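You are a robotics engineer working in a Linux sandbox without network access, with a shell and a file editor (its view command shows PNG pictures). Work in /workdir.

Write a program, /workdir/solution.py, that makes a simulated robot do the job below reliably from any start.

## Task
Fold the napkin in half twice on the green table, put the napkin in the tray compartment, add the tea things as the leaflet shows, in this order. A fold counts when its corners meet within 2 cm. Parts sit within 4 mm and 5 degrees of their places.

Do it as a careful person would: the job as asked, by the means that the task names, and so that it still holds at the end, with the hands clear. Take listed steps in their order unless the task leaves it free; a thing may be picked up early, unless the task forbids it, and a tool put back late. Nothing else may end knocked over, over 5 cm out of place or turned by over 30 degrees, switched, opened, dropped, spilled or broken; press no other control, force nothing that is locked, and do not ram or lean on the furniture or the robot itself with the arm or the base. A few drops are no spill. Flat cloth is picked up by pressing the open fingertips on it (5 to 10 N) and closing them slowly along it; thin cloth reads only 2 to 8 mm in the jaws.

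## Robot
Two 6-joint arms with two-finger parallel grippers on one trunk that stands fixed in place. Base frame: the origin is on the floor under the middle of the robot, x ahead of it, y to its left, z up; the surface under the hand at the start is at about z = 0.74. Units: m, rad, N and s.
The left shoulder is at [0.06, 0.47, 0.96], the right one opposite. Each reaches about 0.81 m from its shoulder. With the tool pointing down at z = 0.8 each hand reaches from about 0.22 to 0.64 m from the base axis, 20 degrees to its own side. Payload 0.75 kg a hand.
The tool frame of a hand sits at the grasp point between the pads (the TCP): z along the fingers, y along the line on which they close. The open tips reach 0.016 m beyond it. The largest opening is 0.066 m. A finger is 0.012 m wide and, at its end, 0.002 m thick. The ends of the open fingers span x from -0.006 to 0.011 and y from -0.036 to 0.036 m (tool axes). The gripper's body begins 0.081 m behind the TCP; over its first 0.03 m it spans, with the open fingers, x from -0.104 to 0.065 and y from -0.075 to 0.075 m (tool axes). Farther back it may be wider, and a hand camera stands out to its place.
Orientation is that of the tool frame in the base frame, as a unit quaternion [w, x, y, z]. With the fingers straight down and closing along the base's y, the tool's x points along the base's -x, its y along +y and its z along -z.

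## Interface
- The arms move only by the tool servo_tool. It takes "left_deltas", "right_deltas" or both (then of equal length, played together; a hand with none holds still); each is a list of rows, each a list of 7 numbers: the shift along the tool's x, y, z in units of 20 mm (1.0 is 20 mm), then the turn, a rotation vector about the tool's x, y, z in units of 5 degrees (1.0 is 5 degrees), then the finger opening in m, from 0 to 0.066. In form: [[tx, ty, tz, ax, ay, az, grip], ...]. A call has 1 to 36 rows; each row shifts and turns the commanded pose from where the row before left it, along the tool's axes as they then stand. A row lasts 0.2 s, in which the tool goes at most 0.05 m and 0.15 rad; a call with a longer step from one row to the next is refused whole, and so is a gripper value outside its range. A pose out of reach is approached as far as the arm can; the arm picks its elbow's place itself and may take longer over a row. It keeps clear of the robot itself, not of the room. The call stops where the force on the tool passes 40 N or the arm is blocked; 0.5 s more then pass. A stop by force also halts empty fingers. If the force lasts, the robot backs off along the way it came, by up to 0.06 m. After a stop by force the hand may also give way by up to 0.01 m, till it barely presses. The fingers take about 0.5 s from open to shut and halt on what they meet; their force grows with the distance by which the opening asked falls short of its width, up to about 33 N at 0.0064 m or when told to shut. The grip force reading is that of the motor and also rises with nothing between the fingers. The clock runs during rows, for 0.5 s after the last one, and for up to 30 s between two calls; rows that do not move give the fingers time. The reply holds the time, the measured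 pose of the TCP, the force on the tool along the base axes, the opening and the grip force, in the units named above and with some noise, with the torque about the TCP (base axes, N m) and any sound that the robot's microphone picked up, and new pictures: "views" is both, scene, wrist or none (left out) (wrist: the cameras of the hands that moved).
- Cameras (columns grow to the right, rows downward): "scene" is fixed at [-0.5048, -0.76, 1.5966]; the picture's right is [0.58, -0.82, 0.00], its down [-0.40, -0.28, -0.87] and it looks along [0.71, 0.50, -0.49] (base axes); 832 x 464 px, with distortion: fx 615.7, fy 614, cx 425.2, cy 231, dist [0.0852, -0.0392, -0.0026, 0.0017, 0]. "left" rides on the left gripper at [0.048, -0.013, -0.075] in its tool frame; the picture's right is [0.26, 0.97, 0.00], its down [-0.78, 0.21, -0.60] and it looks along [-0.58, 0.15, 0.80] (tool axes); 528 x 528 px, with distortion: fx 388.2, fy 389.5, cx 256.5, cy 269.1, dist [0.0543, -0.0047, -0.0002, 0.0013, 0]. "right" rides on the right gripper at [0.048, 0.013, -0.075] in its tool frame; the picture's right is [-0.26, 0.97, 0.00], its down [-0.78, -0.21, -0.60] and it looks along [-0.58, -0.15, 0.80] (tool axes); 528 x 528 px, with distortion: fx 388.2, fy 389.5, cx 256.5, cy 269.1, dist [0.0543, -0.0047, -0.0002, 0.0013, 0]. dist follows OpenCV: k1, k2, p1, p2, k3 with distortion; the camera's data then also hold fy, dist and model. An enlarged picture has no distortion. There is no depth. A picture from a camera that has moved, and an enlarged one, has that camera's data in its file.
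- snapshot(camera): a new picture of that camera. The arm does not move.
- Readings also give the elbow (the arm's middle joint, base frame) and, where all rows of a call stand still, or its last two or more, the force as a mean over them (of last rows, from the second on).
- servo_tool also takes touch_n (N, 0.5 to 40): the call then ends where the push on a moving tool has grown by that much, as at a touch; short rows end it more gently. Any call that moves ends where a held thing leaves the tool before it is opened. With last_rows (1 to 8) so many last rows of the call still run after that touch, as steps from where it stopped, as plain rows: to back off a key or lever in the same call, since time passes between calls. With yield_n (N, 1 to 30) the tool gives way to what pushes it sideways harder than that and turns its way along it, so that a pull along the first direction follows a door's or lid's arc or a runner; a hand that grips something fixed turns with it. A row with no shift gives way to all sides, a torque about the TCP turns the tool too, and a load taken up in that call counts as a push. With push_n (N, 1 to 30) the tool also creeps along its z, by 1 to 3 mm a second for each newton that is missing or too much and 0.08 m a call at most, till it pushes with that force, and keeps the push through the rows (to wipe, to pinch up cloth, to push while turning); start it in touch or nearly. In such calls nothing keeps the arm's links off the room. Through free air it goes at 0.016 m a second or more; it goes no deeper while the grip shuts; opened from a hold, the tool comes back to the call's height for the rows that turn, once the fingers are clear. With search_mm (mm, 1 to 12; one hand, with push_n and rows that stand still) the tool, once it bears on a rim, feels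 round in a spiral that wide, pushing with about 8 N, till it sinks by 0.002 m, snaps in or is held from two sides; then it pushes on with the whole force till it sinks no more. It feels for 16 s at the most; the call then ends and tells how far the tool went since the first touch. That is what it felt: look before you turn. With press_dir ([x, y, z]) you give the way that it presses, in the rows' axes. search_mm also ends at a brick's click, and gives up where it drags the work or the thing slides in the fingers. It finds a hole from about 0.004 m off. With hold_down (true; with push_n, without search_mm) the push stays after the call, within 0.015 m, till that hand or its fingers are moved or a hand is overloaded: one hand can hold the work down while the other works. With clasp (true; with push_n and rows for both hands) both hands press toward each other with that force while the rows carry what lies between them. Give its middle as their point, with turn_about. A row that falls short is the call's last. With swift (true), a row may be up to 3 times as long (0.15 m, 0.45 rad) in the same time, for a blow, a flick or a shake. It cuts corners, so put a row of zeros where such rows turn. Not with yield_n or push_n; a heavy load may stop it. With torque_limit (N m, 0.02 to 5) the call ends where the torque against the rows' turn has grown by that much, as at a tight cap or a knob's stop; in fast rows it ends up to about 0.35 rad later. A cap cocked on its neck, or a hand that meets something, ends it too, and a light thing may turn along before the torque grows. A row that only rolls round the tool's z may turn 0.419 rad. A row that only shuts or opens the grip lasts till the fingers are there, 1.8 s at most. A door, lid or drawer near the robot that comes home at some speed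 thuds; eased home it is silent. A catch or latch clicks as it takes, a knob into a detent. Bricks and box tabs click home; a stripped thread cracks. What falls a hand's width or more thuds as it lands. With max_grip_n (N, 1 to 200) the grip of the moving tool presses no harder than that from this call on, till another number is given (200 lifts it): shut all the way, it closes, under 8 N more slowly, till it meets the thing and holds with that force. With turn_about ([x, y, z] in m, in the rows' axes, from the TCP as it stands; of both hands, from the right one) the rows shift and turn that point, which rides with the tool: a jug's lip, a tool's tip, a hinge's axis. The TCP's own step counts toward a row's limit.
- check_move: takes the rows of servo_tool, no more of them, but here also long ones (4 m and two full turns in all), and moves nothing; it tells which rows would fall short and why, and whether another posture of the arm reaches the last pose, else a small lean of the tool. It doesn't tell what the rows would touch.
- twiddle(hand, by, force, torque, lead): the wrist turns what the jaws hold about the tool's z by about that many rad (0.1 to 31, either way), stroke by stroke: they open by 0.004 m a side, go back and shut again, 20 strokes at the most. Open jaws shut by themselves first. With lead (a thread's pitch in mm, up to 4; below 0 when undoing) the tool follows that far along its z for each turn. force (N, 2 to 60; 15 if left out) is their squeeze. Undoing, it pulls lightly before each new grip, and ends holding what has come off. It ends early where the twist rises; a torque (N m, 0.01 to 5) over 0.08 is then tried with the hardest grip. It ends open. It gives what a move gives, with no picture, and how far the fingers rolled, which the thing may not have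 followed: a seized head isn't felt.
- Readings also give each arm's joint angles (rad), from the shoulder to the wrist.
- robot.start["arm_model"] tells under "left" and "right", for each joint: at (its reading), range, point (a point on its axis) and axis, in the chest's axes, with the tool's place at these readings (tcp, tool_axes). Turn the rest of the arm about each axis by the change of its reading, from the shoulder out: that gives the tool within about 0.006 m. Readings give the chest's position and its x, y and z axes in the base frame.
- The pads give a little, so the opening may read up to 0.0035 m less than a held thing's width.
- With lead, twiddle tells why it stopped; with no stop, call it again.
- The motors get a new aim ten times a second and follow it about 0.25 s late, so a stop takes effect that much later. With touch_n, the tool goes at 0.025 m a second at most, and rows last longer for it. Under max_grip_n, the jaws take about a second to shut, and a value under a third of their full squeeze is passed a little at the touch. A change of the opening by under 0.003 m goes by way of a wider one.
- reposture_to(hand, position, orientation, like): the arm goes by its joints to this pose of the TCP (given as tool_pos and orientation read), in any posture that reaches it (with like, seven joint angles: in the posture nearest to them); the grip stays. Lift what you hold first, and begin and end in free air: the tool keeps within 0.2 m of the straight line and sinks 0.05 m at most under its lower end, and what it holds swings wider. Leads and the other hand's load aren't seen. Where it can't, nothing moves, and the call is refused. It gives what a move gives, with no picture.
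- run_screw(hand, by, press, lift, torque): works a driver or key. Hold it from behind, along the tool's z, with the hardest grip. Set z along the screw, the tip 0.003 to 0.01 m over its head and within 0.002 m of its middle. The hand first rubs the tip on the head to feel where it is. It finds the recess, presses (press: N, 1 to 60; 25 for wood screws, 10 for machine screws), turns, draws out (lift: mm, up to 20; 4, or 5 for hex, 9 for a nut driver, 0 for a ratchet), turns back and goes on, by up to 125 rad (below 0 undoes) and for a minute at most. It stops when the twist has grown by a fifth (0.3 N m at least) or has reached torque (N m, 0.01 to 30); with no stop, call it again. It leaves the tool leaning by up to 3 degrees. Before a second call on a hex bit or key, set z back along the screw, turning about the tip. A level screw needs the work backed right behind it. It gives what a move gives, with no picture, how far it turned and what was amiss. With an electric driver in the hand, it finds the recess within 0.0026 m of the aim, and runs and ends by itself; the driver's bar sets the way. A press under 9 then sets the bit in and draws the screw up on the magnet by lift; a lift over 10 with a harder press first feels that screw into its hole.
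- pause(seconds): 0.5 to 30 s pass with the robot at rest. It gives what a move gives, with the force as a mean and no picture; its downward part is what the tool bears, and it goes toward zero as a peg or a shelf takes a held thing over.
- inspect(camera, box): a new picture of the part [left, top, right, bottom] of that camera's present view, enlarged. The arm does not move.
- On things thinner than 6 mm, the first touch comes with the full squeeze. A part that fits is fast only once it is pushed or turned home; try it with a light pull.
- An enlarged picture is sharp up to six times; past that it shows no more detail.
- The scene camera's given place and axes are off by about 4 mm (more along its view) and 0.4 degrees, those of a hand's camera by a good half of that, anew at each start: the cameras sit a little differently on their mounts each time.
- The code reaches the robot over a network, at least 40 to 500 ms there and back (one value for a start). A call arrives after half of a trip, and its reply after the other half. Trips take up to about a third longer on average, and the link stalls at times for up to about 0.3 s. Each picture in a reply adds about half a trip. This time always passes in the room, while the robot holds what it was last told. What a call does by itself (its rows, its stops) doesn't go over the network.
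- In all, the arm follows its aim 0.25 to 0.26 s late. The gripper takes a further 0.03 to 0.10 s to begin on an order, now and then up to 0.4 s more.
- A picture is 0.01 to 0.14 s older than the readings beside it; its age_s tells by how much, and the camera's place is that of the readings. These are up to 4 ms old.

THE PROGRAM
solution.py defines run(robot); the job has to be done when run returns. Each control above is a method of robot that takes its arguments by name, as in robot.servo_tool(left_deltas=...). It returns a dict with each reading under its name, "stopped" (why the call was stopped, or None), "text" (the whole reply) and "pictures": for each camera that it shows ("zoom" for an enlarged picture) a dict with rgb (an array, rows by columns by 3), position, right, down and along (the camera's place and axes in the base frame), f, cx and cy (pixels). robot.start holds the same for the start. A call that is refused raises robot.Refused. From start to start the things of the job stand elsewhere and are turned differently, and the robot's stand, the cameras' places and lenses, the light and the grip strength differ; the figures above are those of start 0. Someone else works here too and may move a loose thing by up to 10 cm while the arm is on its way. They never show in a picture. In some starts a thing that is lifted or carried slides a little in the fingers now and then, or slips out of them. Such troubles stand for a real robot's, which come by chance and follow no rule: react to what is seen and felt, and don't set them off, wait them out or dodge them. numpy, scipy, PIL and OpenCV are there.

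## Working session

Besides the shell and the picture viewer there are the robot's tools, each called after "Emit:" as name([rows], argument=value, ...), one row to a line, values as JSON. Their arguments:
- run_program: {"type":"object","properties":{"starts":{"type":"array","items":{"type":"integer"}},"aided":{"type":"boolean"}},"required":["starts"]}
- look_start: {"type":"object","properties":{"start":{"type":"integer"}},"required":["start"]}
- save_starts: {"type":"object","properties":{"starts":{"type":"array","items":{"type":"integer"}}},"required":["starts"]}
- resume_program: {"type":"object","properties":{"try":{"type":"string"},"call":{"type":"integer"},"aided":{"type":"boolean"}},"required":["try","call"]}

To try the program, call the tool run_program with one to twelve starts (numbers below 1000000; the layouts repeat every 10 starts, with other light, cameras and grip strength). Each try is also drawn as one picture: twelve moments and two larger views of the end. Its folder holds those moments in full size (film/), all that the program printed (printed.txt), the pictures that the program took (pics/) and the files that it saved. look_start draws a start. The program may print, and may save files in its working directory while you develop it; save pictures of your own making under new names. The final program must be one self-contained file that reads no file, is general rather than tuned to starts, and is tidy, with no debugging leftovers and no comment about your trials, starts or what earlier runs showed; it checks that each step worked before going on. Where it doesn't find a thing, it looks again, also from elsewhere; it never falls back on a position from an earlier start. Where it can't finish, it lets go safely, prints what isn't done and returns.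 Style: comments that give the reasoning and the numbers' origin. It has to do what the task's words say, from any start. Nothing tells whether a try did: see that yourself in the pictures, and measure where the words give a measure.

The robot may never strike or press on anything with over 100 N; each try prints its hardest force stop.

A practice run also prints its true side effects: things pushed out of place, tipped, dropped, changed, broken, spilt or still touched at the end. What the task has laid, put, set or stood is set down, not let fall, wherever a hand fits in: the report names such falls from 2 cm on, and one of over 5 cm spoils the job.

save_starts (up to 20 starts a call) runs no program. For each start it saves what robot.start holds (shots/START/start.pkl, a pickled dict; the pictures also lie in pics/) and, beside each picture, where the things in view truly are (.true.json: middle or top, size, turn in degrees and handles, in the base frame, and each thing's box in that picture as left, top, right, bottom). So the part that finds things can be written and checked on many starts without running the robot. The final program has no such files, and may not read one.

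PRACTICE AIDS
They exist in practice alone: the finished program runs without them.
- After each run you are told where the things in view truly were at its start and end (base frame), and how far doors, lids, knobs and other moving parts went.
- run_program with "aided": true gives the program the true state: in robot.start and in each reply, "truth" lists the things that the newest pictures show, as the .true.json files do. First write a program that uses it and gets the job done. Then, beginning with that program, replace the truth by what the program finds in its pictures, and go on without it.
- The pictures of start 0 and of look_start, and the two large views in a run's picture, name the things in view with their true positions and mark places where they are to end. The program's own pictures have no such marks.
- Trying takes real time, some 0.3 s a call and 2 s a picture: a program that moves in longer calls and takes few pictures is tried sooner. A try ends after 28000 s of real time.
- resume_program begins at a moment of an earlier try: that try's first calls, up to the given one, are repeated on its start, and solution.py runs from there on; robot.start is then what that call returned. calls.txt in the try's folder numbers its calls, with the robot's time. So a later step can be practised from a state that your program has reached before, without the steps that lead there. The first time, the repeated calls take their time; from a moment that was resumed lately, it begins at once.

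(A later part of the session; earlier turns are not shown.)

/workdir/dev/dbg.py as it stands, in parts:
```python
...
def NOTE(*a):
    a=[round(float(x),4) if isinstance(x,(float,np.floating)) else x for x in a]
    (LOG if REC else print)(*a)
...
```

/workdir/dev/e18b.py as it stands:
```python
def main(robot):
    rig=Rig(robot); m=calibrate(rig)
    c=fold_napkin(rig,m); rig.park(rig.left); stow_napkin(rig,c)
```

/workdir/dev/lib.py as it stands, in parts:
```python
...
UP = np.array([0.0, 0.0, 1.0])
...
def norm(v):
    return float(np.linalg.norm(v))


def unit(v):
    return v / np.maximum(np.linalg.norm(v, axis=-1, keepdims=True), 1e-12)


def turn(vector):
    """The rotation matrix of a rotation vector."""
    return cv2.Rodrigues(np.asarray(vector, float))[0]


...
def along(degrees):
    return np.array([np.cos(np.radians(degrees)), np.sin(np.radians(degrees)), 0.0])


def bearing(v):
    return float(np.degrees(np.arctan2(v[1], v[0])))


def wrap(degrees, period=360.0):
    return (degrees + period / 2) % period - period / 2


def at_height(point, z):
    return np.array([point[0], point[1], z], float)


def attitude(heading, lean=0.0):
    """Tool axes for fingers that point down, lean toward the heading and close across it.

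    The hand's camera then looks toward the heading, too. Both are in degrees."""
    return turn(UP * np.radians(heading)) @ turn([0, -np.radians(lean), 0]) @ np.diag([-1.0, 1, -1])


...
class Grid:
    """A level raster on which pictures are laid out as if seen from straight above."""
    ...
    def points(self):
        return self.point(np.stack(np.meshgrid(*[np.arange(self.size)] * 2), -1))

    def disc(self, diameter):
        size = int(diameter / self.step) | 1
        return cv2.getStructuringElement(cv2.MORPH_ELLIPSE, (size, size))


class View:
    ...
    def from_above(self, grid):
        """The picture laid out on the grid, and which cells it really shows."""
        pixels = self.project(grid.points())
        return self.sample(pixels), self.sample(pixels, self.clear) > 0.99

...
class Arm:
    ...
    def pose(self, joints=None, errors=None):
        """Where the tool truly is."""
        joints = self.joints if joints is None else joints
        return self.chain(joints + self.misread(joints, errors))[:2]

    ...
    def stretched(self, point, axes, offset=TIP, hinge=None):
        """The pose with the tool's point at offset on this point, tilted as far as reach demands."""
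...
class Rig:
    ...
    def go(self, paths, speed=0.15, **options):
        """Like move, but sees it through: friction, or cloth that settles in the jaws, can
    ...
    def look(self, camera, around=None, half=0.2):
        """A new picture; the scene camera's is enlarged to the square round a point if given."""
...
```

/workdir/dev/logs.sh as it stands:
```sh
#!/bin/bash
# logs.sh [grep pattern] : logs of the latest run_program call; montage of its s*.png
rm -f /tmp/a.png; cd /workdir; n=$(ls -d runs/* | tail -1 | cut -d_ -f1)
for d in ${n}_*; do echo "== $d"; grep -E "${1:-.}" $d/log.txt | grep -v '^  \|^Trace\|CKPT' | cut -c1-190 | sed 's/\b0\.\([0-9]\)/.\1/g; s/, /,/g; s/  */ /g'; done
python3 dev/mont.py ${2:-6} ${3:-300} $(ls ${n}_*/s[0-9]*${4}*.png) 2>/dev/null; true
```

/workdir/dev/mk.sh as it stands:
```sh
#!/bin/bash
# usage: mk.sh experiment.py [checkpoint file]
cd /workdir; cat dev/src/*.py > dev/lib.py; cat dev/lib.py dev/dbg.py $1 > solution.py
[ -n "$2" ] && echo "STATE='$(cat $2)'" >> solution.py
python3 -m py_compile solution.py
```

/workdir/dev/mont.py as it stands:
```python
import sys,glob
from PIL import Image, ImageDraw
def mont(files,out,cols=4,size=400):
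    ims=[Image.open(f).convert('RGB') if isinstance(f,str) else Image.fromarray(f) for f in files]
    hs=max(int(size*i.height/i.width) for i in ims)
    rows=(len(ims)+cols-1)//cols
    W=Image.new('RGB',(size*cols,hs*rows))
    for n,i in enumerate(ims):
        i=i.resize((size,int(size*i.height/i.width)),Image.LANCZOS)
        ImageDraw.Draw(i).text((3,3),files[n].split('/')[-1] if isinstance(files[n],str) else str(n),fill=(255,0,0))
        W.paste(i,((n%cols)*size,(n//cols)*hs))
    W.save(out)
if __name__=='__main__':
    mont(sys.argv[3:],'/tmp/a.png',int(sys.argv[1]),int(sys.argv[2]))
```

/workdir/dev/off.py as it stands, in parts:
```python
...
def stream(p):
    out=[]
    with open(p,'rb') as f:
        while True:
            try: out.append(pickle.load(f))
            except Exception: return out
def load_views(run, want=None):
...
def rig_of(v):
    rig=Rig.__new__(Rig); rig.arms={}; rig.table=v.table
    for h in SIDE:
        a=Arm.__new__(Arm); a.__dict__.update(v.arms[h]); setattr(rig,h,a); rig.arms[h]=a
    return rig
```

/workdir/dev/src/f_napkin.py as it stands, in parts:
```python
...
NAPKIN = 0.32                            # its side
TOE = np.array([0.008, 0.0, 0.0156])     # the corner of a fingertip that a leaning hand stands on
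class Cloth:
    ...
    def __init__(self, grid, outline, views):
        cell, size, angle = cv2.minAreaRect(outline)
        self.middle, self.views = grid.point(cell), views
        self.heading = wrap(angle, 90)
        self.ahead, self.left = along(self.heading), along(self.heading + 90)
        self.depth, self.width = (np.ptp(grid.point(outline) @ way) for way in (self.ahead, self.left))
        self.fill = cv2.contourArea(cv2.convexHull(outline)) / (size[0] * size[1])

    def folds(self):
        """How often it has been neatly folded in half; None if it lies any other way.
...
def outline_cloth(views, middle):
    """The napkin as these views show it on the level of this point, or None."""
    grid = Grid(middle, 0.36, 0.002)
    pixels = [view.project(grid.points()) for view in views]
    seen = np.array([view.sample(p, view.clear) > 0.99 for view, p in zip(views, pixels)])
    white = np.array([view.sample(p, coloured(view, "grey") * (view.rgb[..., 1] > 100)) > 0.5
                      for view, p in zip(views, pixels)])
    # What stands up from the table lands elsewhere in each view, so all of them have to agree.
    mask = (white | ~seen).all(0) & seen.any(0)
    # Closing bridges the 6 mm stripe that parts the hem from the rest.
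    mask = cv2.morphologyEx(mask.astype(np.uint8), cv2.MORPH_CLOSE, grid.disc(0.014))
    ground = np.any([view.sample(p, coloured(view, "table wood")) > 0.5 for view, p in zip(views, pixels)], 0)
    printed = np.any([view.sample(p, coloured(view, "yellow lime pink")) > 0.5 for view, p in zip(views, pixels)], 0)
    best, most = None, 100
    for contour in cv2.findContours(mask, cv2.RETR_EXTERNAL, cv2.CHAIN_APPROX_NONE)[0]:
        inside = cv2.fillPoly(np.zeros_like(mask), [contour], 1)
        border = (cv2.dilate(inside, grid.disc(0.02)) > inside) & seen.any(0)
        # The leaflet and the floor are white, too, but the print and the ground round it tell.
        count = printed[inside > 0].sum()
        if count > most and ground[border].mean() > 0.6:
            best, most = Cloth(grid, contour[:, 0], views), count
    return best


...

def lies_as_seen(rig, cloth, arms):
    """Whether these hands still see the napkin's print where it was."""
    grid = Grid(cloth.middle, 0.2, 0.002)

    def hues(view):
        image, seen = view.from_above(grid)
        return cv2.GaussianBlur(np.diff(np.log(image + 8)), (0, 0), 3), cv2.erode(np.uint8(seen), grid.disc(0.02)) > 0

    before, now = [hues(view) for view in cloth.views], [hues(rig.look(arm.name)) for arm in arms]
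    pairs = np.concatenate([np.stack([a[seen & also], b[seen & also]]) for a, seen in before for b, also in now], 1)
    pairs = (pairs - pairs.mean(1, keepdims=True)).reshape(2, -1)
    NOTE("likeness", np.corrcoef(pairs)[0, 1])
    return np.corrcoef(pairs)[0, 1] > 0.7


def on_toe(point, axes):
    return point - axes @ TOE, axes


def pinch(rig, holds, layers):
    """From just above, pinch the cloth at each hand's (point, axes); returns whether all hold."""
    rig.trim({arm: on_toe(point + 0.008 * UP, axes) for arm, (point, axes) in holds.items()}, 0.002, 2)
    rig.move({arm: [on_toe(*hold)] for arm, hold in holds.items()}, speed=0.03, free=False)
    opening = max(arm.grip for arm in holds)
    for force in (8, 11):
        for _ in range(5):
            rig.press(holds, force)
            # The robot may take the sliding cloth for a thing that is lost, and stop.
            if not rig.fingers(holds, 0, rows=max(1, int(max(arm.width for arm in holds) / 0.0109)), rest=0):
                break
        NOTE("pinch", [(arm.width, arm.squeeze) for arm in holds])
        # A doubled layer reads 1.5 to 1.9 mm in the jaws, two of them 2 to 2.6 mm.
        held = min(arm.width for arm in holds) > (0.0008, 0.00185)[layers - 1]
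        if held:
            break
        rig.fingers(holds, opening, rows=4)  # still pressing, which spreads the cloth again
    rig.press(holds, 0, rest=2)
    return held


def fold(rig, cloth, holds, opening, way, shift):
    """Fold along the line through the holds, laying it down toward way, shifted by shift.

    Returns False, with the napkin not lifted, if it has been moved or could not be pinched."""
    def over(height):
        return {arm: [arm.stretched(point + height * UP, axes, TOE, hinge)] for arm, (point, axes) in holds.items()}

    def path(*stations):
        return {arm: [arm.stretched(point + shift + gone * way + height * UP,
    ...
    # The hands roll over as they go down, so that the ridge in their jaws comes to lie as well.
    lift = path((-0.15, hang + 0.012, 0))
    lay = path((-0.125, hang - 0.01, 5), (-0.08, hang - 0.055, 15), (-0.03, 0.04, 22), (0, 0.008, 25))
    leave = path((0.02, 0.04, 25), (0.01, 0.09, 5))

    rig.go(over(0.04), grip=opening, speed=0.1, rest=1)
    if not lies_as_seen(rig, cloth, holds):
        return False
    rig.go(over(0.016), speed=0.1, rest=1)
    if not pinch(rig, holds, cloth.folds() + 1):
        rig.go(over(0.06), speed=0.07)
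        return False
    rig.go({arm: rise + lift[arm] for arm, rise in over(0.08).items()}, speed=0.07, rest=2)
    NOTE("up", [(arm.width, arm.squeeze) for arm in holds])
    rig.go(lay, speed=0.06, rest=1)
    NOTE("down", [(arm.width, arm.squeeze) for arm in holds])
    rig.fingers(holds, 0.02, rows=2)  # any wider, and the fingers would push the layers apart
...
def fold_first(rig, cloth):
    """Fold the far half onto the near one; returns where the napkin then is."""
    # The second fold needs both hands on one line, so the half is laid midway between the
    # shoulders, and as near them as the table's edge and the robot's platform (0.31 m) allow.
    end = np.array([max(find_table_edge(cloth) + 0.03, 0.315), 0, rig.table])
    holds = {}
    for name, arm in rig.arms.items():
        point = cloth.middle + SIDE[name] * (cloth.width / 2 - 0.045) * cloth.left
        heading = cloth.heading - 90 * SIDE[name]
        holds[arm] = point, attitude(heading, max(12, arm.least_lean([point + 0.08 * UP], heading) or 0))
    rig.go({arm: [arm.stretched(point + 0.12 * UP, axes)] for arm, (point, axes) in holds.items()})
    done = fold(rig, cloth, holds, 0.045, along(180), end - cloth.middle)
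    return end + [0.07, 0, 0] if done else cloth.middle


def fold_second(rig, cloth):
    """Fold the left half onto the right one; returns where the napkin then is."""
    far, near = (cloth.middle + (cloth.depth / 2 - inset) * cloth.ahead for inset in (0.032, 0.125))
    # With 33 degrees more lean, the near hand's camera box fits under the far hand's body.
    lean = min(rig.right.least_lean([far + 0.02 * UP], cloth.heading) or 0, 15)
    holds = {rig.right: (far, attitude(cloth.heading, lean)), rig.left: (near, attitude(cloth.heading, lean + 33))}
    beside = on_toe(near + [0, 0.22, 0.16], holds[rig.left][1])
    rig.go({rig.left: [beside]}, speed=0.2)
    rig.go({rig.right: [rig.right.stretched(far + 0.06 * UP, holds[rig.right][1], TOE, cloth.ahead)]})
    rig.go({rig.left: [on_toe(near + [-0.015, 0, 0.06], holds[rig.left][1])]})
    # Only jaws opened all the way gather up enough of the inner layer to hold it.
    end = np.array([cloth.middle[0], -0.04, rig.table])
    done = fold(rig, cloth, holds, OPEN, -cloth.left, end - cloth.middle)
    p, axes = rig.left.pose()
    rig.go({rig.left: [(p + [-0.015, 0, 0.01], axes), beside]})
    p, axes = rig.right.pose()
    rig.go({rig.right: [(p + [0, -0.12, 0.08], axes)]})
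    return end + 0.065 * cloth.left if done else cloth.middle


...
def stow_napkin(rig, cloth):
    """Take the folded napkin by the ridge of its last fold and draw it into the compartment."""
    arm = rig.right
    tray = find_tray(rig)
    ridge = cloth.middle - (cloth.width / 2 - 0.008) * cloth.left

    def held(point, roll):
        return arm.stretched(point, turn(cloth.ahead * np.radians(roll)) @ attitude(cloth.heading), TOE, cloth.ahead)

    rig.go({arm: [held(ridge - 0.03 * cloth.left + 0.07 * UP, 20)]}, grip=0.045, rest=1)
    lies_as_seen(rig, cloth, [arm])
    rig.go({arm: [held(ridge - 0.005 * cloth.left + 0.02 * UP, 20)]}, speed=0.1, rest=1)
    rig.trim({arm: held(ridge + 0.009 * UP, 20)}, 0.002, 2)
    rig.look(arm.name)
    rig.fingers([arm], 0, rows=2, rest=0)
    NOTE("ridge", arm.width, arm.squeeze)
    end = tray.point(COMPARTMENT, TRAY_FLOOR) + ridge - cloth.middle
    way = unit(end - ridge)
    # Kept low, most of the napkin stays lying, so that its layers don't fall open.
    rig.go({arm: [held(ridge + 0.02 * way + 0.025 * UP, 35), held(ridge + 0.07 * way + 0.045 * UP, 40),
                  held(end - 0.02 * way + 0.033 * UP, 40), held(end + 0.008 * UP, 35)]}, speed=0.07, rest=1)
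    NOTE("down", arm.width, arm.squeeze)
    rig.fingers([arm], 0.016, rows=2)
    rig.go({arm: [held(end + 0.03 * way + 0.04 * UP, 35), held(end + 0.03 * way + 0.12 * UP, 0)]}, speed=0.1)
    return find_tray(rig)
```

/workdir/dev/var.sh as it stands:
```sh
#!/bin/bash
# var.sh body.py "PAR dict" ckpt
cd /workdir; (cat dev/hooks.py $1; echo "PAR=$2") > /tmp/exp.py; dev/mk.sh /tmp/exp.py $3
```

View /tmp/a.png

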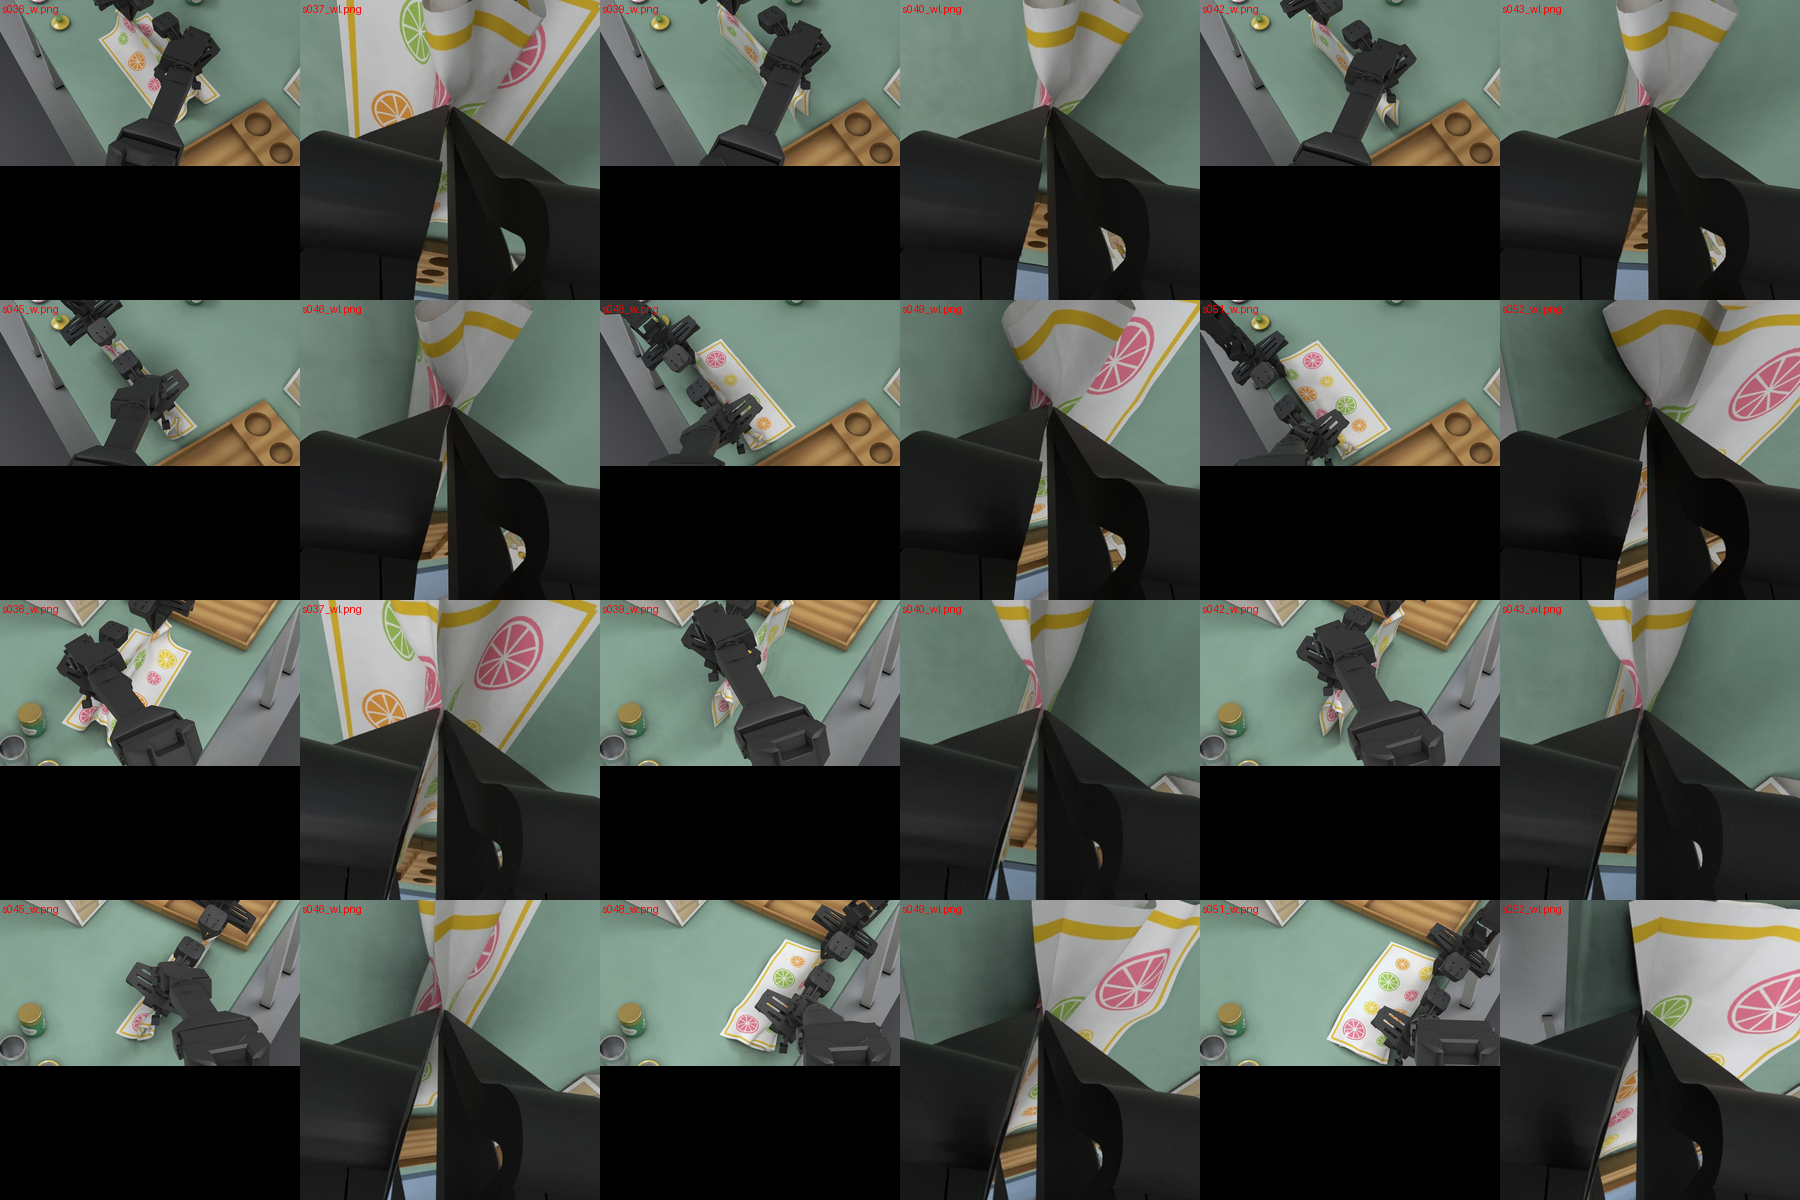

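```bash
cd /workdir; cat > dev/corners.py <<'E'
exec(open('/workdir/dev/off.py').read())
# corners.py run-prefix [from fraction]: corner offsets whenever the napkin changed
for d in sorted(glob.glob('/workdir/runs/%s*'%sys.argv[1])):
  print(d[14:]); last=None
  for n,c in enumerate(stream(d+'/calls.pkl')):
    t=[t for t in c[2].get('truth') or [] if t['name']=='napkin']
    if not t: continue
    C=(np.array(t[0]['own_corners'])-[0,0,.74])*1e3
    if last is not None and abs(C-last).max()>2.5 and n>=int(sys.argv[2]):
        f=lambda v:','.join('%d'%round(x) for x in v); D=np.linalg.norm(C[:,None]-C,axis=2).max()
        print(' ',n,'m',f(C.mean(0)),'| 3-0',f(C[3]-C[0]),'| 2-1',f(C[2]-C[1]),'| L-R',f((C[0]+C[3]-C[1]-C[2])/2),'| max %d'%D if D<100 else '')
    if last is None or abs(C-last).max()>2.5: last=C
E
for s in 10 11 13 16; do python3 dev/corners.py 025_start$s 0; done
```

```text
025_start10
  34 m 476,42,0 | 3-0 256,17,0 | 2-1 268,17,0 | L-R -21,319,0 
  36 m 462,-2,18 | 3-0 27,-1,-7 | 2-1 29,2,-3 | L-R -25,316,8 
  37 m 443,10,1 | 3-0 2,4,1 | 2-1 9,4,1 | L-R -24,319,0 
  53 m 442,15,1 | 3-0 4,1,1 | 2-1 11,6,1 | L-R -32,248,0 
  55 m 431,111,17 | 3-0 5,9,2 | 2-1 8,-12,9 | L-R -6,30,-2 | max 41
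  56 m 426,86,1 | 3-0 5,0,2 | 2-1 16,-6,0 | L-R -6,7,1 | max 18
  74 m 478,-241,7 | 3-0 7,-3,3 | 2-1 18,-8,0 | L-R 0,-2,2 | max 19
025_start11
  34 m 476,42,1 | 3-0 261,15,-4 | 2-1 264,14,0 | L-R -20,320,2 
  36 m 456,-2,15 | 3-0 32,1,-5 | 2-1 24,-1,0 | L-R -27,312,5 
  37 m 446,6,0 | 3-0 4,1,1 | 2-1 6,0,0 | L-R -17,320,1 
  53 m 446,7,0 | 3-0 4,-3,0 | 2-1 6,2,1 | L-R -22,246,-1 
  55 m 430,114,10 | 3-0 5,2,4 | 2-1 7,-1,1 | L-R 6,30,5 | max 33
  56 m 438,71,6 | 3-0 7,4,16 | 2-1 13,-4,0 | L-R 11,12,11 | max 30
  57 m 438,69,5 | 3-0 5,4,15 | 2-1 15,-13,0 | L-R 12,18,10 | max 31
  58 m 439,68,5 | 3-0 6,1,14 | 2-1 15,-13,0 | L-R 12,16,9 | max 29
  73 m 438,68,3 | 3-0 7,-5,11 | 2-1 17,-23,0 | L-R 12,7,6 | max 28
  74 m 484,-245,8 | 3-0 7,-9,5 | 2-1 11,1,-1 | L-R 18,-11,2 | max 31
025_start13
  34 m 472,38,0 | 3-0 269,13,0 | 2-1 259,12,1 | L-R -16,320,-1 
  36 m 478,2,18 | 3-0 35,0,7 | 2-1 79,8,19 | L-R -22,311,-9 
  37 m 449,4,1 | 3-0 -3,-2,1 | 2-1 -8,-2,1 | L-R -14,320,0 
  51 m 448,5,1 | 3-0 -3,-3,1 | 2-1 -8,-2,1 | L-R -16,320,0 
  53 m 450,7,1 | 3-0 -5,-1,1 | 2-1 -7,-2,1 | L-R -19,246,0 
  55 m 442,113,13 | 3-0 0,20,9 | 2-1 -9,-6,-2 | L-R 0,14,-1 | max 27
  56 m 442,83,1 | 3-0 -4,-4,1 | 2-1 -5,0,-1 | L-R -2,8,1 | max 10
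  57 m 440,83,1 | 3-0 -2,-4,0 | 2-1 -6,0,-1 | L-R -2,8,2 | max 10
  74 m 478,-234,7 | 3-0 0,-15,1 | 2-1 -4,-4,-1 | L-R -7,2,1 | max 15
  75 m 478,-234,7 | 3-0 3,-15,1 | 2-1 -4,-4,-1 | L-R -6,2,1 | max 15
025_start16
  34 m 476,42,1 | 3-0 256,12,-3 | 2-1 268,12,0 | L-R -16,319,2 
  36 m 464,7,16 | 3-0 36,7,2 | 2-1 27,2,-3 | L-R -16,314,13 
  37 m 446,14,1 | 3-0 1,3,1 | 2-1 6,3,1 | L-R -32,318,0 
  53 m 449,11,1 | 3-0 -1,1,3 | 2-1 4,2,1 | L-R -18,244,1 
  55 m 434,122,19 | 3-0 -4,16,0 | 2-1 5,-4,2 | L-R 4,27,9 | max 37
  56 m 437,83,4 | 3-0 0,1,4 | 2-1 10,-8,4 | L-R 10,-2,3 | max 17
  75 m 485,-233,8 | 3-0 9,-18,3 | 2-1 20,-19,1 | L-R 10,-8,2 | max 36
```

```bash
cd /workdir; python3 - <<'E'
p='/workdir/dev/src/f_napkin.py'; s=open(p).read()
def rep(a,b):
    global s
    assert a in s,a
    s=s.replace(a,b)
rep('''        self.middle, self.views = grid.point(cell), views
        self.heading = wrap(angle, 90)
        self.ahead, self.left = along(self.heading), along(self.heading + 90)
        self.depth, self.width = (np.ptp(grid.point(outline) @ way) for way in (self.ahead, self.left))
''','''        points, self.views = grid.point(outline), views
        # The far corners are the ones that have to meet, and they lie flat, unlike a fold.
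        left, right = (points[np.argsort(points @ along(wrap(angle, 90) + a))[-5:]].mean(0) for a in (45, -45))
        self.heading = bearing(left - right) - 90 if max(size) * grid.step > 0.25 else wrap(angle, 90)
        self.ahead, self.left = along(self.heading), along(self.heading + 90)
        self.depth, self.width = (np.ptp(points @ way) for way in (self.ahead, self.left))
        self.middle, self.far = grid.point(cell), (left + right) / 2
''')
rep("grid = Grid(middle, 0.36, 0.002)","grid = Grid(middle, 0.33, 0.001)")
rep("best, most = None, 100","best, most = None, 400")
rep('''        inside = cv2.fillPoly(np.zeros_like(mask), [contour], 1)
''','''        if cv2.contourArea(contour) < most:
            continue
        inside = cv2.fillPoly(np.zeros_like(mask), [contour], 1)
''')
a=s.index('def lies_as_seen'); b=s.index('def on_toe')
s=s[:a]+'''def print_shift(cloth, view, point):
    """By how much a hand close above sees the print round a point off where it was surveyed.

    That is the hand's own error here. None if the print doesn't match: it has been moved."""
    grid = Grid(point, 0.1, 0.001)
    images, seen = (np.array(x) for x in zip(*[v.from_above(grid) for v in cloth.views + [view]]))
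    hues = np.array([cv2.GaussianBlur(np.diff(np.log(image + 8)), (0, 0), 1.5) for image in images])
    before = (hues[:-1] * seen[:-1, ..., None]).sum(0) / np.maximum(seen[:-1].sum(0), 1)[..., None]
    inner = np.s_[10:-10, 10:-10]
    usable = seen[-1] & (cv2.erode(np.uint8(seen[:-1].any(0)), grid.disc(0.02)) > 0)
    match = np.nan_to_num(cv2.matchTemplate(np.float32(before), hues[-1][inner], cv2.TM_CCOEFF_NORMED,
                                            mask=np.uint8(usable[inner])), posinf=0, neginf=0)
    _, best, _, cell = cv2.minMaxLoc(cv2.resize(match, None, fx=5, fy=5, interpolation=cv2.INTER_LANCZOS4))
    shift = np.r_[(np.array(cell) - 2) / 5 - 10, 0] * grid.step
    NOTE("match", view.camera, best, shift)
    return shift if best > 0.6 and np.abs(shift).max() < 0.009 else None


'''+s[b:]
rep("holds.items()}, 0.002, 2)","holds.items()}, 0.001, 3)")
a=s.index('def fold(rig'); b=s.index('    rig.go(over(0.016)')
s=s[:a]+'''def fold(rig, cloth, holds, opening, shift, run):
    """Fold along the line through the holds. That line is laid down over the run, shifted by shift.

    Returns False, with the napkin not lifted, if it has been moved or could not be pinched."""
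    def over(height):
        return {arm: [arm.stretched(point + height * UP, axes, TOE, hinge)] for arm, (point, axes) in holds.items()}

    def path(*stations):
        return {arm: [arm.stretched(point + shift + (share - 1) * run + height * UP,
                                    turn(hinge * np.radians(roll)) @ axes, TOE, hinge)
                      for share, height, roll in stations] for arm, (point, axes) in holds.items()}

    hinge = np.cross(UP, unit(run))
    hang = (NAPKIN - opening) / 2 - 0.005  # what lay under and between the fingers is in the jaws
    # The hems have to graze the table till they trail; landing steeply, they fold under.
    # The hands roll over, so that the ridge in their jaws comes to lie as well.
    lift = path((0, hang + 0.018, 25))
    lay = path((0.1, hang + 0.006, 25), (0.46, hang - 0.014, 25), (0.68, hang - 0.04, 25),
               (0.86, 0.048, 25), (1, 0.008, 25))
    leave = path((1.06, 0.04, 25), (1.03, 0.09, 5))

    rig.go(over(0.04), grip=opening, speed=0.1, rest=2)
    for arm, (point, axes) in holds.items():
        error = print_shift(cloth, rig.look(arm.name), point)
        if error is None:
            return False
        holds[arm] = point + error, axes
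'''+s[b:]
rep("0.045, along(180), end - cloth.middle)","0.045, end - cloth.middle, -0.27 * cloth.ahead)")
rep("far, near = (cloth.middle + (cloth.depth / 2 - inset) * cloth.ahead for inset in (0.032, 0.125))","far, near = (cloth.far - inset * cloth.ahead for inset in (0.028, 0.122))")
rep("[cloth.middle[0], -0.04, rig.table]","[cloth.middle[0], -0.075, rig.table]")
rep("OPEN, -cloth.left, end - cloth.middle)","OPEN, end - cloth.middle, -0.23 * cloth.left)")
a=s.index('    rig.go({arm: [held(ridge - 0.03'); b=s.index('    NOTE("ridge"')
s=s[:a]+'''    rig.go({arm: [held(ridge + 0.06 * UP, 0)]}, grip=0.045, rest=2)
    print_shift(cloth, rig.look(arm.name), cloth.middle)
    rig.go({arm: [held(ridge + 0.02 * UP, 0)]}, speed=0.1, rest=1)
    pinch(rig, {arm: (ridge + 0.002 * UP, attitude(cloth.heading))}, 1)
    rig.look(arm.name)
'''+s[b:]
open(p,'w').write(s)
E
dev/var.sh dev/e18b.py "{}"; cat > /tmp/w.py <<'E'
exec(open('/workdir/dev/off.py').read())
for s in (10,16):
  V=load_views(f'runs/025_start{s}',lambda d:22<d['n']<50)
  for k in (0,4):
    c=outline_cloth(V[k:k+2],np.array([0.42,0.02,V[0].table])); print(c.heading,c.far,c.folds())
    for v in V[k+2:k+4]: print_shift(c,v,at_height(rig_of(v).arms[v.camera].pose()[0],v.table))
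E
python3 /tmp/w.py
```

```text
3.391872746112881 [0.635  0.0532 0.7412] 0
match left 0.9902 [-0.0002  0.      0.    ]
match right 0.9918 [-0.0004  0.0002  0.    ]
5.390668965286622 [0.4475 0.0155 0.7412] 1
match right 0.9843 [-0.0008 -0.0008  0.    ]
match left 0.9816 [-0.002  -0.0006  0.    ]
2.743474668281422 [0.6322 0.0458 0.7409] 0
match left 0.9932 [-0.0002 -0.0008  0.    ]
match right 0.9899 [ 0.     -0.0002  0.    ]
5.653358189177212 [0.4445 0.0138 0.7409] 1
match right 0.9787 [0.0008 0.0004 0.    ]
match left 0.9347 [-0.0008 -0.0012  0.    ]
```

```bash
cd /workdir; sed -i 's|np.r_\[(np.array(cell) - 2) / 5 - 10, 0\]|np.r_[10 - (np.array(cell) - 2) / 5, 0]|' dev/src/f_napkin.py; dev/var.sh dev/e18b.py "{}"
```

```text
(no output)
```

Emit:
run_program(starts=[10,11,12,13,16,18], aided=true)

```text
start 10: the program ran to its end; ended at 161 s after 88 calls; force stops 0; side effects: none; picture: runs/028_start10/film.png
truly, at the start (base frame, m): napkin middle [0.474, 0.04, 0.74], its own corners [[0.306, 0.191, 0.74], [0.323, -0.128, 0.74], [0.642, -0.112, 0.74], [0.625, 0.208, 0.74]], 100% lying open; green table top [0.614, 0.0, 0.74], turned -90.0 degrees; tray compartment top [0.418, -0.315, 0.746], turned -90.0 degrees; pink tea beaker middle [0.648, 0.395, 0.785], turned -105.0 degrees; steel tea strainer middle [0.472, 0.388, 0.773], turned -102.0 degrees; panda lid middle [0.336, 0.433, 0.759], turned -76.0 degrees; green tea caddy middle [0.578, 0.281, 0.771], turned -62.0 degrees; yellow sugar pot middle [0.427, 0.282, 0.766], turned -114.0 degrees; yellow sugar lid middle [0.343, 0.269, 0.755], turned -60.0 degrees; bamboo tea tray middle [0.466, -0.315, 0.752], turned -90.0 degrees
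truly, at the end (base frame, m): napkin middle [0.409, -0.337, 0.75], its own corners [[0.484, -0.268, 0.747], [0.471, -0.252, 0.746], [0.485, -0.265, 0.746], [0.484, -0.273, 0.748]], 21% lying open; green table top [0.614, 0.0, 0.74], turned -90.0 degrees; tray compartment top [0.418, -0.315, 0.746], turned -90.0 degrees; pink tea beaker middle [0.648, 0.395, 0.785], turned -105.0 degrees; steel tea strainer middle [0.472, 0.388, 0.773], turned -102.0 degrees; panda lid middle [0.336, 0.433, 0.759], turned -76.0 degrees; green tea caddy middle [0.578, 0.281, 0.771], turned -62.0 degrees; yellow sugar pot middle [0.427, 0.282, 0.766], turned -114.0 degrees; yellow sugar lid middle [0.343, 0.269, 0.755], turned -60.0 degrees; bamboo tea tray middle [0.466, -0.315, 0.752], turned -90.0 degrees

start 11: the program ran to its end; ended at 169 s after 84 calls; force stops 0; side effects: none; picture: runs/028_start11/film.png
truly, at the start (base frame, m): napkin middle [0.474, 0.04, 0.74], its own corners [[0.306, 0.191, 0.74], [0.323, -0.128, 0.74], [0.642, -0.112, 0.74], [0.625, 0.208, 0.74]], 100% lying open; green table top [0.614, 0.0, 0.74], turned -90.0 degrees; tray compartment top [0.418, -0.315, 0.746], turned -90.0 degrees; pink tea beaker middle [0.69, 0.318, 0.785], turned -56.0 degrees; steel tea strainer middle [0.537, 0.449, 0.773], turned -92.0 degrees; panda lid middle [0.315, 0.407, 0.759], turned -72.0 degrees; green tea caddy middle [0.692, 0.175, 0.771], turned -94.0 degrees; yellow sugar pot middle [0.556, 0.322, 0.766], turned -77.0 degrees; yellow sugar lid middle [0.475, 0.317, 0.755], turned -106.0 degrees; pink sticker tin middle [0.384, 1.035, 0.748], turned -6.0 degrees; bamboo tea tray middle [0.466, -0.315, 0.752], turned -90.0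 degrees; yellow crayon pack middle [0.524, 1.03, 0.748], turned 5.0 degrees
truly, at the end (base frame, m): napkin middle [0.412, -0.336, 0.75], its own corners [[0.487, -0.262, 0.747], [0.482, -0.264, 0.747], [0.478, -0.255, 0.746], [0.495, -0.272, 0.748]], 21% lying open; green table top [0.614, 0.0, 0.74], turned -90.0 degrees; tray compartment top [0.418, -0.315, 0.746], turned -90.0 degrees; pink tea beaker middle [0.69, 0.318, 0.785], turned -56.0 degrees; steel tea strainer middle [0.537, 0.449, 0.773], turned -92.0 degrees; panda lid middle [0.315, 0.407, 0.759], turned -72.0 degrees; green tea caddy middle [0.692, 0.175, 0.771], turned -94.0 degrees; yellow sugar pot middle [0.556, 0.322, 0.766], turned -77.0 degrees; yellow sugar lid middle [0.475, 0.317, 0.755], turned -106.0 degrees; bamboo tea tray middle [0.466, -0.315, 0.752], turned -90.0 degrees

start 12: the program ran to its end; ended at 166 s after 83 calls; force stops 0; side effects: none; picture: runs/028_start12/film.png
truly, at the start (base frame, m): napkin middle [0.474, 0.04, 0.74], its own corners [[0.306, 0.191, 0.74], [0.323, -0.128, 0.74], [0.642, -0.112, 0.74], [0.625, 0.208, 0.74]], 100% lying open; green table top [0.614, 0.0, 0.74], turned -90.0 degrees; tray compartment top [0.418, -0.315, 0.746], turned -90.0 degrees; pink tea beaker middle [0.648, 0.398, 0.785], turned -102.0 degrees; steel tea strainer middle [0.432, 0.388, 0.773], turned -56.0 degrees; panda lid middle [0.322, 0.419, 0.759], turned -69.0 degrees; green tea caddy middle [0.679, 0.177, 0.771], turned -85.0 degrees; yellow sugar pot middle [0.558, 0.32, 0.766], turned -127.0 degrees; yellow sugar lid middle [0.328, 0.297, 0.755], turned -123.0 degrees; pink sticker tin middle [0.384, 1.035, 0.748], turned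 -6.0 degrees; bamboo tea tray middle [0.466, -0.315, 0.752], turned -90.0 degrees; yellow crayon pack middle [0.524, 1.03, 0.748], turned 5.0 degrees
truly, at the end (base frame, m): napkin middle [0.411, -0.338, 0.75], its own corners [[0.472, -0.254, 0.747], [0.48, -0.26, 0.747], [0.479, -0.257, 0.746], [0.478, -0.265, 0.748]], 20% lying open; green table top [0.614, 0.0, 0.74], turned -90.0 degrees; tray compartment top [0.418, -0.315, 0.746], turned -90.0 degrees; pink tea beaker middle [0.648, 0.398, 0.785], turned -102.0 degrees; steel tea strainer middle [0.432, 0.388, 0.773], turned -56.0 degrees; panda lid middle [0.322, 0.419, 0.759], turned -69.0 degrees; green tea caddy middle [0.679, 0.177, 0.771], turned -85.0 degrees; yellow sugar pot middle [0.558, 0.32, 0.766], turned -127.0 degrees; yellow sugar lid middle [0.328, 0.297, 0.755], turned -123.0 degrees; bamboo tea tray middle [0.466, -0.315, 0.752], turned -90.0 degrees

start 13: the program ran to its end; ended at 181 s after 86 calls; force stops 0; side effects: none; picture: runs/028_start13/film.png
truly, at the start (base frame, m): napkin middle [0.474, 0.04, 0.74], its own corners [[0.306, 0.191, 0.74], [0.323, -0.128, 0.74], [0.642, -0.112, 0.74], [0.625, 0.208, 0.74]], 100% lying open; green table top [0.614, 0.0, 0.74], turned -90.0 degrees; tray compartment top [0.418, -0.315, 0.746], turned -90.0 degrees; pink tea beaker middle [0.556, 0.407, 0.785], turned -96.0 degrees; steel tea strainer middle [0.455, 0.405, 0.773], turned -81.0 degrees; panda lid middle [0.361, 0.439, 0.759], turned -78.0 degrees; green tea caddy middle [0.702, 0.286, 0.771], turned -100.0 degrees; yellow sugar pot middle [0.455, 0.327, 0.766], turned -74.0 degrees; yellow sugar lid middle [0.329, 0.306, 0.755],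 turned -61.0 degrees; pink sticker tin middle [0.384, 1.035, 0.748], turned -6.0 degrees; bamboo tea tray middle [0.466, -0.315, 0.752], turned -90.0 degrees; yellow crayon pack middle [0.524, 1.03, 0.748], turned 5.0 degrees
truly, at the end (base frame, m): napkin middle [0.416, -0.333, 0.749], its own corners [[0.492, -0.261, 0.747], [0.496, -0.264, 0.747], [0.488, -0.259, 0.746], [0.493, -0.268, 0.748]], 21% lying open; green table top [0.614, 0.0, 0.74], turned -90.0 degrees; tray compartment top [0.418, -0.315, 0.746], turned -90.0 degrees; pink tea beaker middle [0.556, 0.407, 0.785], turned -96.0 degrees; steel tea strainer middle [0.455, 0.405, 0.773], turned -81.0 degrees; panda lid middle [0.361, 0.439, 0.759], turned -78.0 degrees; green tea caddy middle [0.702, 0.286, 0.771], turned -100.0 degrees; yellow sugar pot middle [0.455, 0.327, 0.766], turned -74.0 degrees; yellow sugar lid middle [0.329, 0.306, 0.755], turned -61.0 degrees; bamboo tea tray middle [0.466, -0.315, 0.752], turned -90.0 degrees

start 16: the program ran to its end; ended at 174 s after 85 calls; force stops 0; side effects: none; picture: runs/028_start16/film.png
truly, at the start (base frame, m): napkin middle [0.474, 0.04, 0.74], its own corners [[0.306, 0.191, 0.74], [0.323, -0.128, 0.74], [0.642, -0.112, 0.74], [0.625, 0.208, 0.74]], 100% lying open; tray compartment top [0.418, -0.315, 0.746], turned -90.0 degrees; pink tea beaker middle [0.613, 0.382, 0.785], turned -85.0 degrees; steel tea strainer middle [0.499, 0.394, 0.773], turned -53.0 degrees; panda lid middle [0.314, 0.399, 0.759], turned -66.0 degrees; green tea caddy middle [0.637, 0.272, 0.771], turned -109.0 degrees; yellow sugar pot middle [0.549, 0.305, 0.766], turned -92.0 degrees; yellow sugar lid middle [0.319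, 0.262, 0.755], turned -98.0 degrees; bamboo tea tray middle [0.466, -0.315, 0.752], turned -90.0 degrees; tea tray leaflet middle [0.772, -0.272, 0.873], turned -86.0 degrees; pink sticker tin middle [0.384, 1.035, 0.748], turned -6.0 degrees
truly, at the end (base frame, m): napkin middle [0.415, -0.341, 0.75], its own corners [[0.484, -0.259, 0.747], [0.489, -0.268, 0.747], [0.482, -0.266, 0.746], [0.481, -0.264, 0.748]], 21% lying open; green table top [0.614, 0.0, 0.74], turned -90.0 degrees; tray compartment top [0.418, -0.315, 0.746], turned -90.0 degrees; pink tea beaker middle [0.613, 0.382, 0.785], turned -85.0 degrees; steel tea strainer middle [0.499, 0.394, 0.773], turned -53.0 degrees; panda lid middle [0.314, 0.399, 0.759], turned -66.0 degrees; green tea caddy middle [0.637, 0.272, 0.771], turned -109.0 degrees; yellow sugar pot middle [0.549, 0.305, 0.766], turned -92.0 degrees; yellow sugar lid middle [0.319, 0.262, 0.755], turned -98.0 degrees; bamboo tea tray middle [0.466, -0.315, 0.752], turned -90.0 degrees

start 18: the program ran to its end; ended at 140 s after 76 calls; force stops 0; side effects: none; picture: runs/028_start18/film.png
truly, at the start (base frame, m): napkin middle [0.524, 0.04, 0.74], its own corners [[0.356, 0.191, 0.74], [0.373, -0.128, 0.74], [0.692, -0.112, 0.74], [0.675, 0.208, 0.74]], 100% lying open; green table top [0.664, 0.0, 0.74], turned -90.0 degrees; pink tea beaker middle [0.713, 0.334, 0.785], turned -111.0 degrees; steel tea strainer middle [0.618, 0.33, 0.773], turned -75.0 degrees; panda lid middle [0.391, 0.447, 0.759], turned -68.0 degrees; green tea caddy middle [0.643, 0.245, 0.771], turned -85.0 degrees; yellow sugar pot middle [0.53, 0.33, 0.766], turned -115.0 degrees; yellow sugar lid middle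 [0.438, 0.332, 0.755], turned -86.0 degrees; pink sticker tin middle [0.434, 1.035, 0.748], turned -6.0 degrees; bamboo tea tray middle [0.516, -0.315, 0.752], turned -90.0 degrees
truly, at the end (base frame, m): napkin middle [0.385, -0.03, 0.743], its own corners [[0.447, 0.057, 0.74], [0.453, 0.049, 0.74], [0.445, 0.052, 0.74], [0.45, 0.049, 0.743]], 21% lying open; green table top [0.664, 0.0, 0.74], turned -90.0 degrees; tray compartment top [0.468, -0.315, 0.746], turned -90.0 degrees; pink tea beaker middle [0.713, 0.334, 0.785], turned -111.0 degrees; steel tea strainer middle [0.618, 0.33, 0.773], turned -75.0 degrees; panda lid middle [0.391, 0.447, 0.759], turned -68.0 degrees; green tea caddy middle [0.643, 0.245, 0.771], turned -85.0 degrees; yellow sugar pot middle [0.53, 0.33, 0.766], turned -115.0 degrees; yellow sugar lid middle [0.438, 0.332, 0.755], turned -86.0 degrees; bamboo tea tray middle [0.516, -0.315, 0.752], turned -90.0 degrees
nd); CORN();
  File "solution.py", line 952, in find_cloth
    raise Trouble("the napkin was not found")
<run_path>.Trouble: the napkin was not found
```

```bash
cd /workdir; dev/logs.sh 'Error|Trouble|STOP|ridge' 6 260 '_[ct]'; python3 dev/corners.py 028 0
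```

```text
== runs/028_start10
[82 148s] ridge .0023 5.9
== runs/028_start11
[78 156s] ridge .0024 5.7
== runs/028_start12
[77 153s] ridge .0023 13.1
== runs/028_start13
[80 166s] ridge .0023 14.7
== runs/028_start16
[79 160s] ridge .0024 7.7
== runs/028_start18
<run_path>.Trouble: the napkin was not found
028_start10
  36 m 474,42,0 | 3-0 262,13,0 | 2-1 272,14,0 | L-R -18,320,0 
  38 m 590,13,18 | 3-0 26,2,5 | 2-1 18,3,1 | L-R -24,318,3 
  39 m 440,6,0 | 3-0 -2,1,1 | 2-1 4,1,0 | L-R -17,320,1 
  41 m 439,6,1 | 3-0 -2,1,1 | 2-1 3,1,1 | L-R -14,320,0 
  57 m 444,4,1 | 3-0 -1,-4,1 | 2-1 5,4,1 | L-R -12,240,0 
  59 m 428,156,22 | 3-0 -2,3,3 | 2-1 10,-9,11 | L-R -1,26,10 | max 33
  60 m 427,46,1 | 3-0 -2,-1,1 | 2-1 15,-12,0 | L-R 0,-2,2 | max 19
  61 m 432,46,1 | 3-0 -3,0,1 | 2-1 15,-13,0 | L-R 0,-2,2 | max 19
  80 m 435,20,1 | 3-0 -2,-2,1 | 2-1 15,-14,0 | L-R 0,-2,2 | max 20
  83 m 481,-265,7 | 3-0 0,-5,1 | 2-1 14,-12,0 | L-R 6,-12,2 | max 24
028_start11
  34 m 473,38,0 | 3-0 264,13,0 | 2-1 259,13,0 | L-R -18,320,0 
  36 m 580,15,19 | 3-0 35,-3,0 | 2-1 10,-3,2 | L-R -14,315,8 
  37 m 442,7,1 | 3-0 4,-3,1 | 2-1 3,-2,1 | L-R -20,320,0 
  55 m 444,4,0 | 3-0 5,-4,0 | 2-1 0,-6,1 | L-R -18,245,-1 
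  57 m 436,160,25 | 3-0 2,8,5 | 2-1 2,-2,-4 | L-R 2,25,7 | max 32
  58 m 435,45,1 | 3-0 1,-1,0 | 2-1 0,3,-1 | L-R 4,1,2 | max 5
  76 m 440,21,1 | 3-0 3,-4,1 | 2-1 1,3,-1 | L-R 5,0,1 | max 7
  79 m 486,-264,7 | 3-0 8,-11,1 | 2-1 -4,9,-1 | L-R 11,-8,1 | max 24
028_start12
  34 m 476,41,1 | 3-0 258,14,-3 | 2-1 260,15,0 | L-R -20,320,2 
  36 m 587,14,20 | 3-0 27,1,2 | 2-1 20,0,5 | L-R -34,314,0 
  37 m 442,4,1 | 3-0 0,-1,1 | 2-1 0,-1,1 | L-R -13,320,0 
  54 m 444,2,1 | 3-0 -2,-3,1 | 2-1 0,-2,1 | L-R -11,244,0 
  56 m 434,157,21 | 3-0 5,20,10 | 2-1 1,-9,-3 | L-R -4,16,7 | max 32
  57 m 434,50,1 | 3-0 3,-7,1 | 2-1 5,-3,0 | L-R -5,3,2 | max 12
  58 m 437,50,1 | 3-0 3,-7,1 | 2-1 5,-4,0 | L-R -5,4,2 | max 13
  75 m 436,28,1 | 3-0 3,-9,1 | 2-1 5,-3,-1 | L-R -7,4,1 | max 14
  78 m 477,-260,7 | 3-0 6,-11,1 | 2-1 -1,3,-1 | L-R -4,-2,1 | max 12
028_start13
  36 m 474,38,0 | 3-0 271,13,0 | 2-1 256,12,0 | L-R -16,320,0 
  38 m 584,16,21 | 3-0 21,0,0 | 2-1 33,0,8 | L-R -19,317,2 
  39 m 448,2,1 | 3-0 1,-3,1 | 2-1 -6,-2,1 | L-R -2,320,0 
  57 m 448,2,1 | 3-0 0,-5,1 | 2-1 -6,-5,1 | L-R -5,243,0 
  59 m 453,159,28 | 3-0 2,4,10 | 2-1 -6,-1,-2 | L-R -2,28,4 | max 32
  60 m 445,48,1 | 3-0 0,-4,1 | 2-1 -3,-3,-1 | L-R -2,0,1 | max 4
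  78 m 445,24,1 | 3-0 0,-5,1 | 2-1 -4,-2,-1 | L-R -2,0,1 | max 5
  81 m 492,-264,7 | 3-0 1,-9,1 | 2-1 -7,5,-1 | L-R 1,-5,1 | max 13
  82 m 492,-263,7 | 3-0 1,-7,1 | 2-1 -8,5,-1 | L-R 0,-3,1 | max 10
028_start16
  34 m 474,38,0 | 3-0 268,14,0 | 2-1 262,13,0 | L-R -17,320,0 
  35 m 476,37,0 | 3-0 269,14,0 | 2-1 257,13,0 | L-R -18,320,0 
  36 m 580,11,19 | 3-0 8,-2,3 | 2-1 36,-5,10 | L-R -18,316,-8 
  37 m 449,6,1 | 3-0 0,-4,1 | 2-1 -9,-4,1 | L-R -14,320,0 
  54 m 448,7,1 | 3-0 -2,-5,1 | 2-1 -9,-4,1 | L-R -16,248,0 
  56 m 437,164,20 | 3-0 -1,25,10 | 2-1 -6,-1,-2 | L-R -4,17,2 | max 31
  57 m 438,50,2 | 3-0 -1,-5,1 | 2-1 -6,-1,-1 | L-R -2,6,3 | max 9
  77 m 440,26,1 | 3-0 -3,-4,1 | 2-1 -5,-1,-1 | L-R -4,8,1 | max 11
  80 m 484,-264,7 | 3-0 -3,-6,1 | 2-1 -7,2,-1 | L-R -3,5,1 | max 10
028_start18
  36 m 524,40,0 | 3-0 259,13,0 | 2-1 255,13,0 | L-R -19,320,0 
  38 m 593,17,24 | 3-0 3,-5,-1 | 2-1 0,-6,15 | L-R -8,318,5 
  39 m 464,8,1 | 3-0 4,-6,1 | 2-1 -8,-6,1 | L-R -13,320,0 
  57 m 464,6,1 | 3-0 2,-6,1 | 2-1 -10,-9,1 | L-R -7,246,0 
  59 m 451,158,19 | 3-0 3,33,11 | 2-1 -9,-3,-8 | L-R 1,19,7 | max 40
  60 m 448,53,1 | 3-0 4,-6,3 | 2-1 -8,3,0 | L-R -1,4,2 | max 11
  62 m 449,52,1 | 3-0 3,-8,3 | 2-1 -8,3,0 | L-R 0,2,2 | max 10
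```

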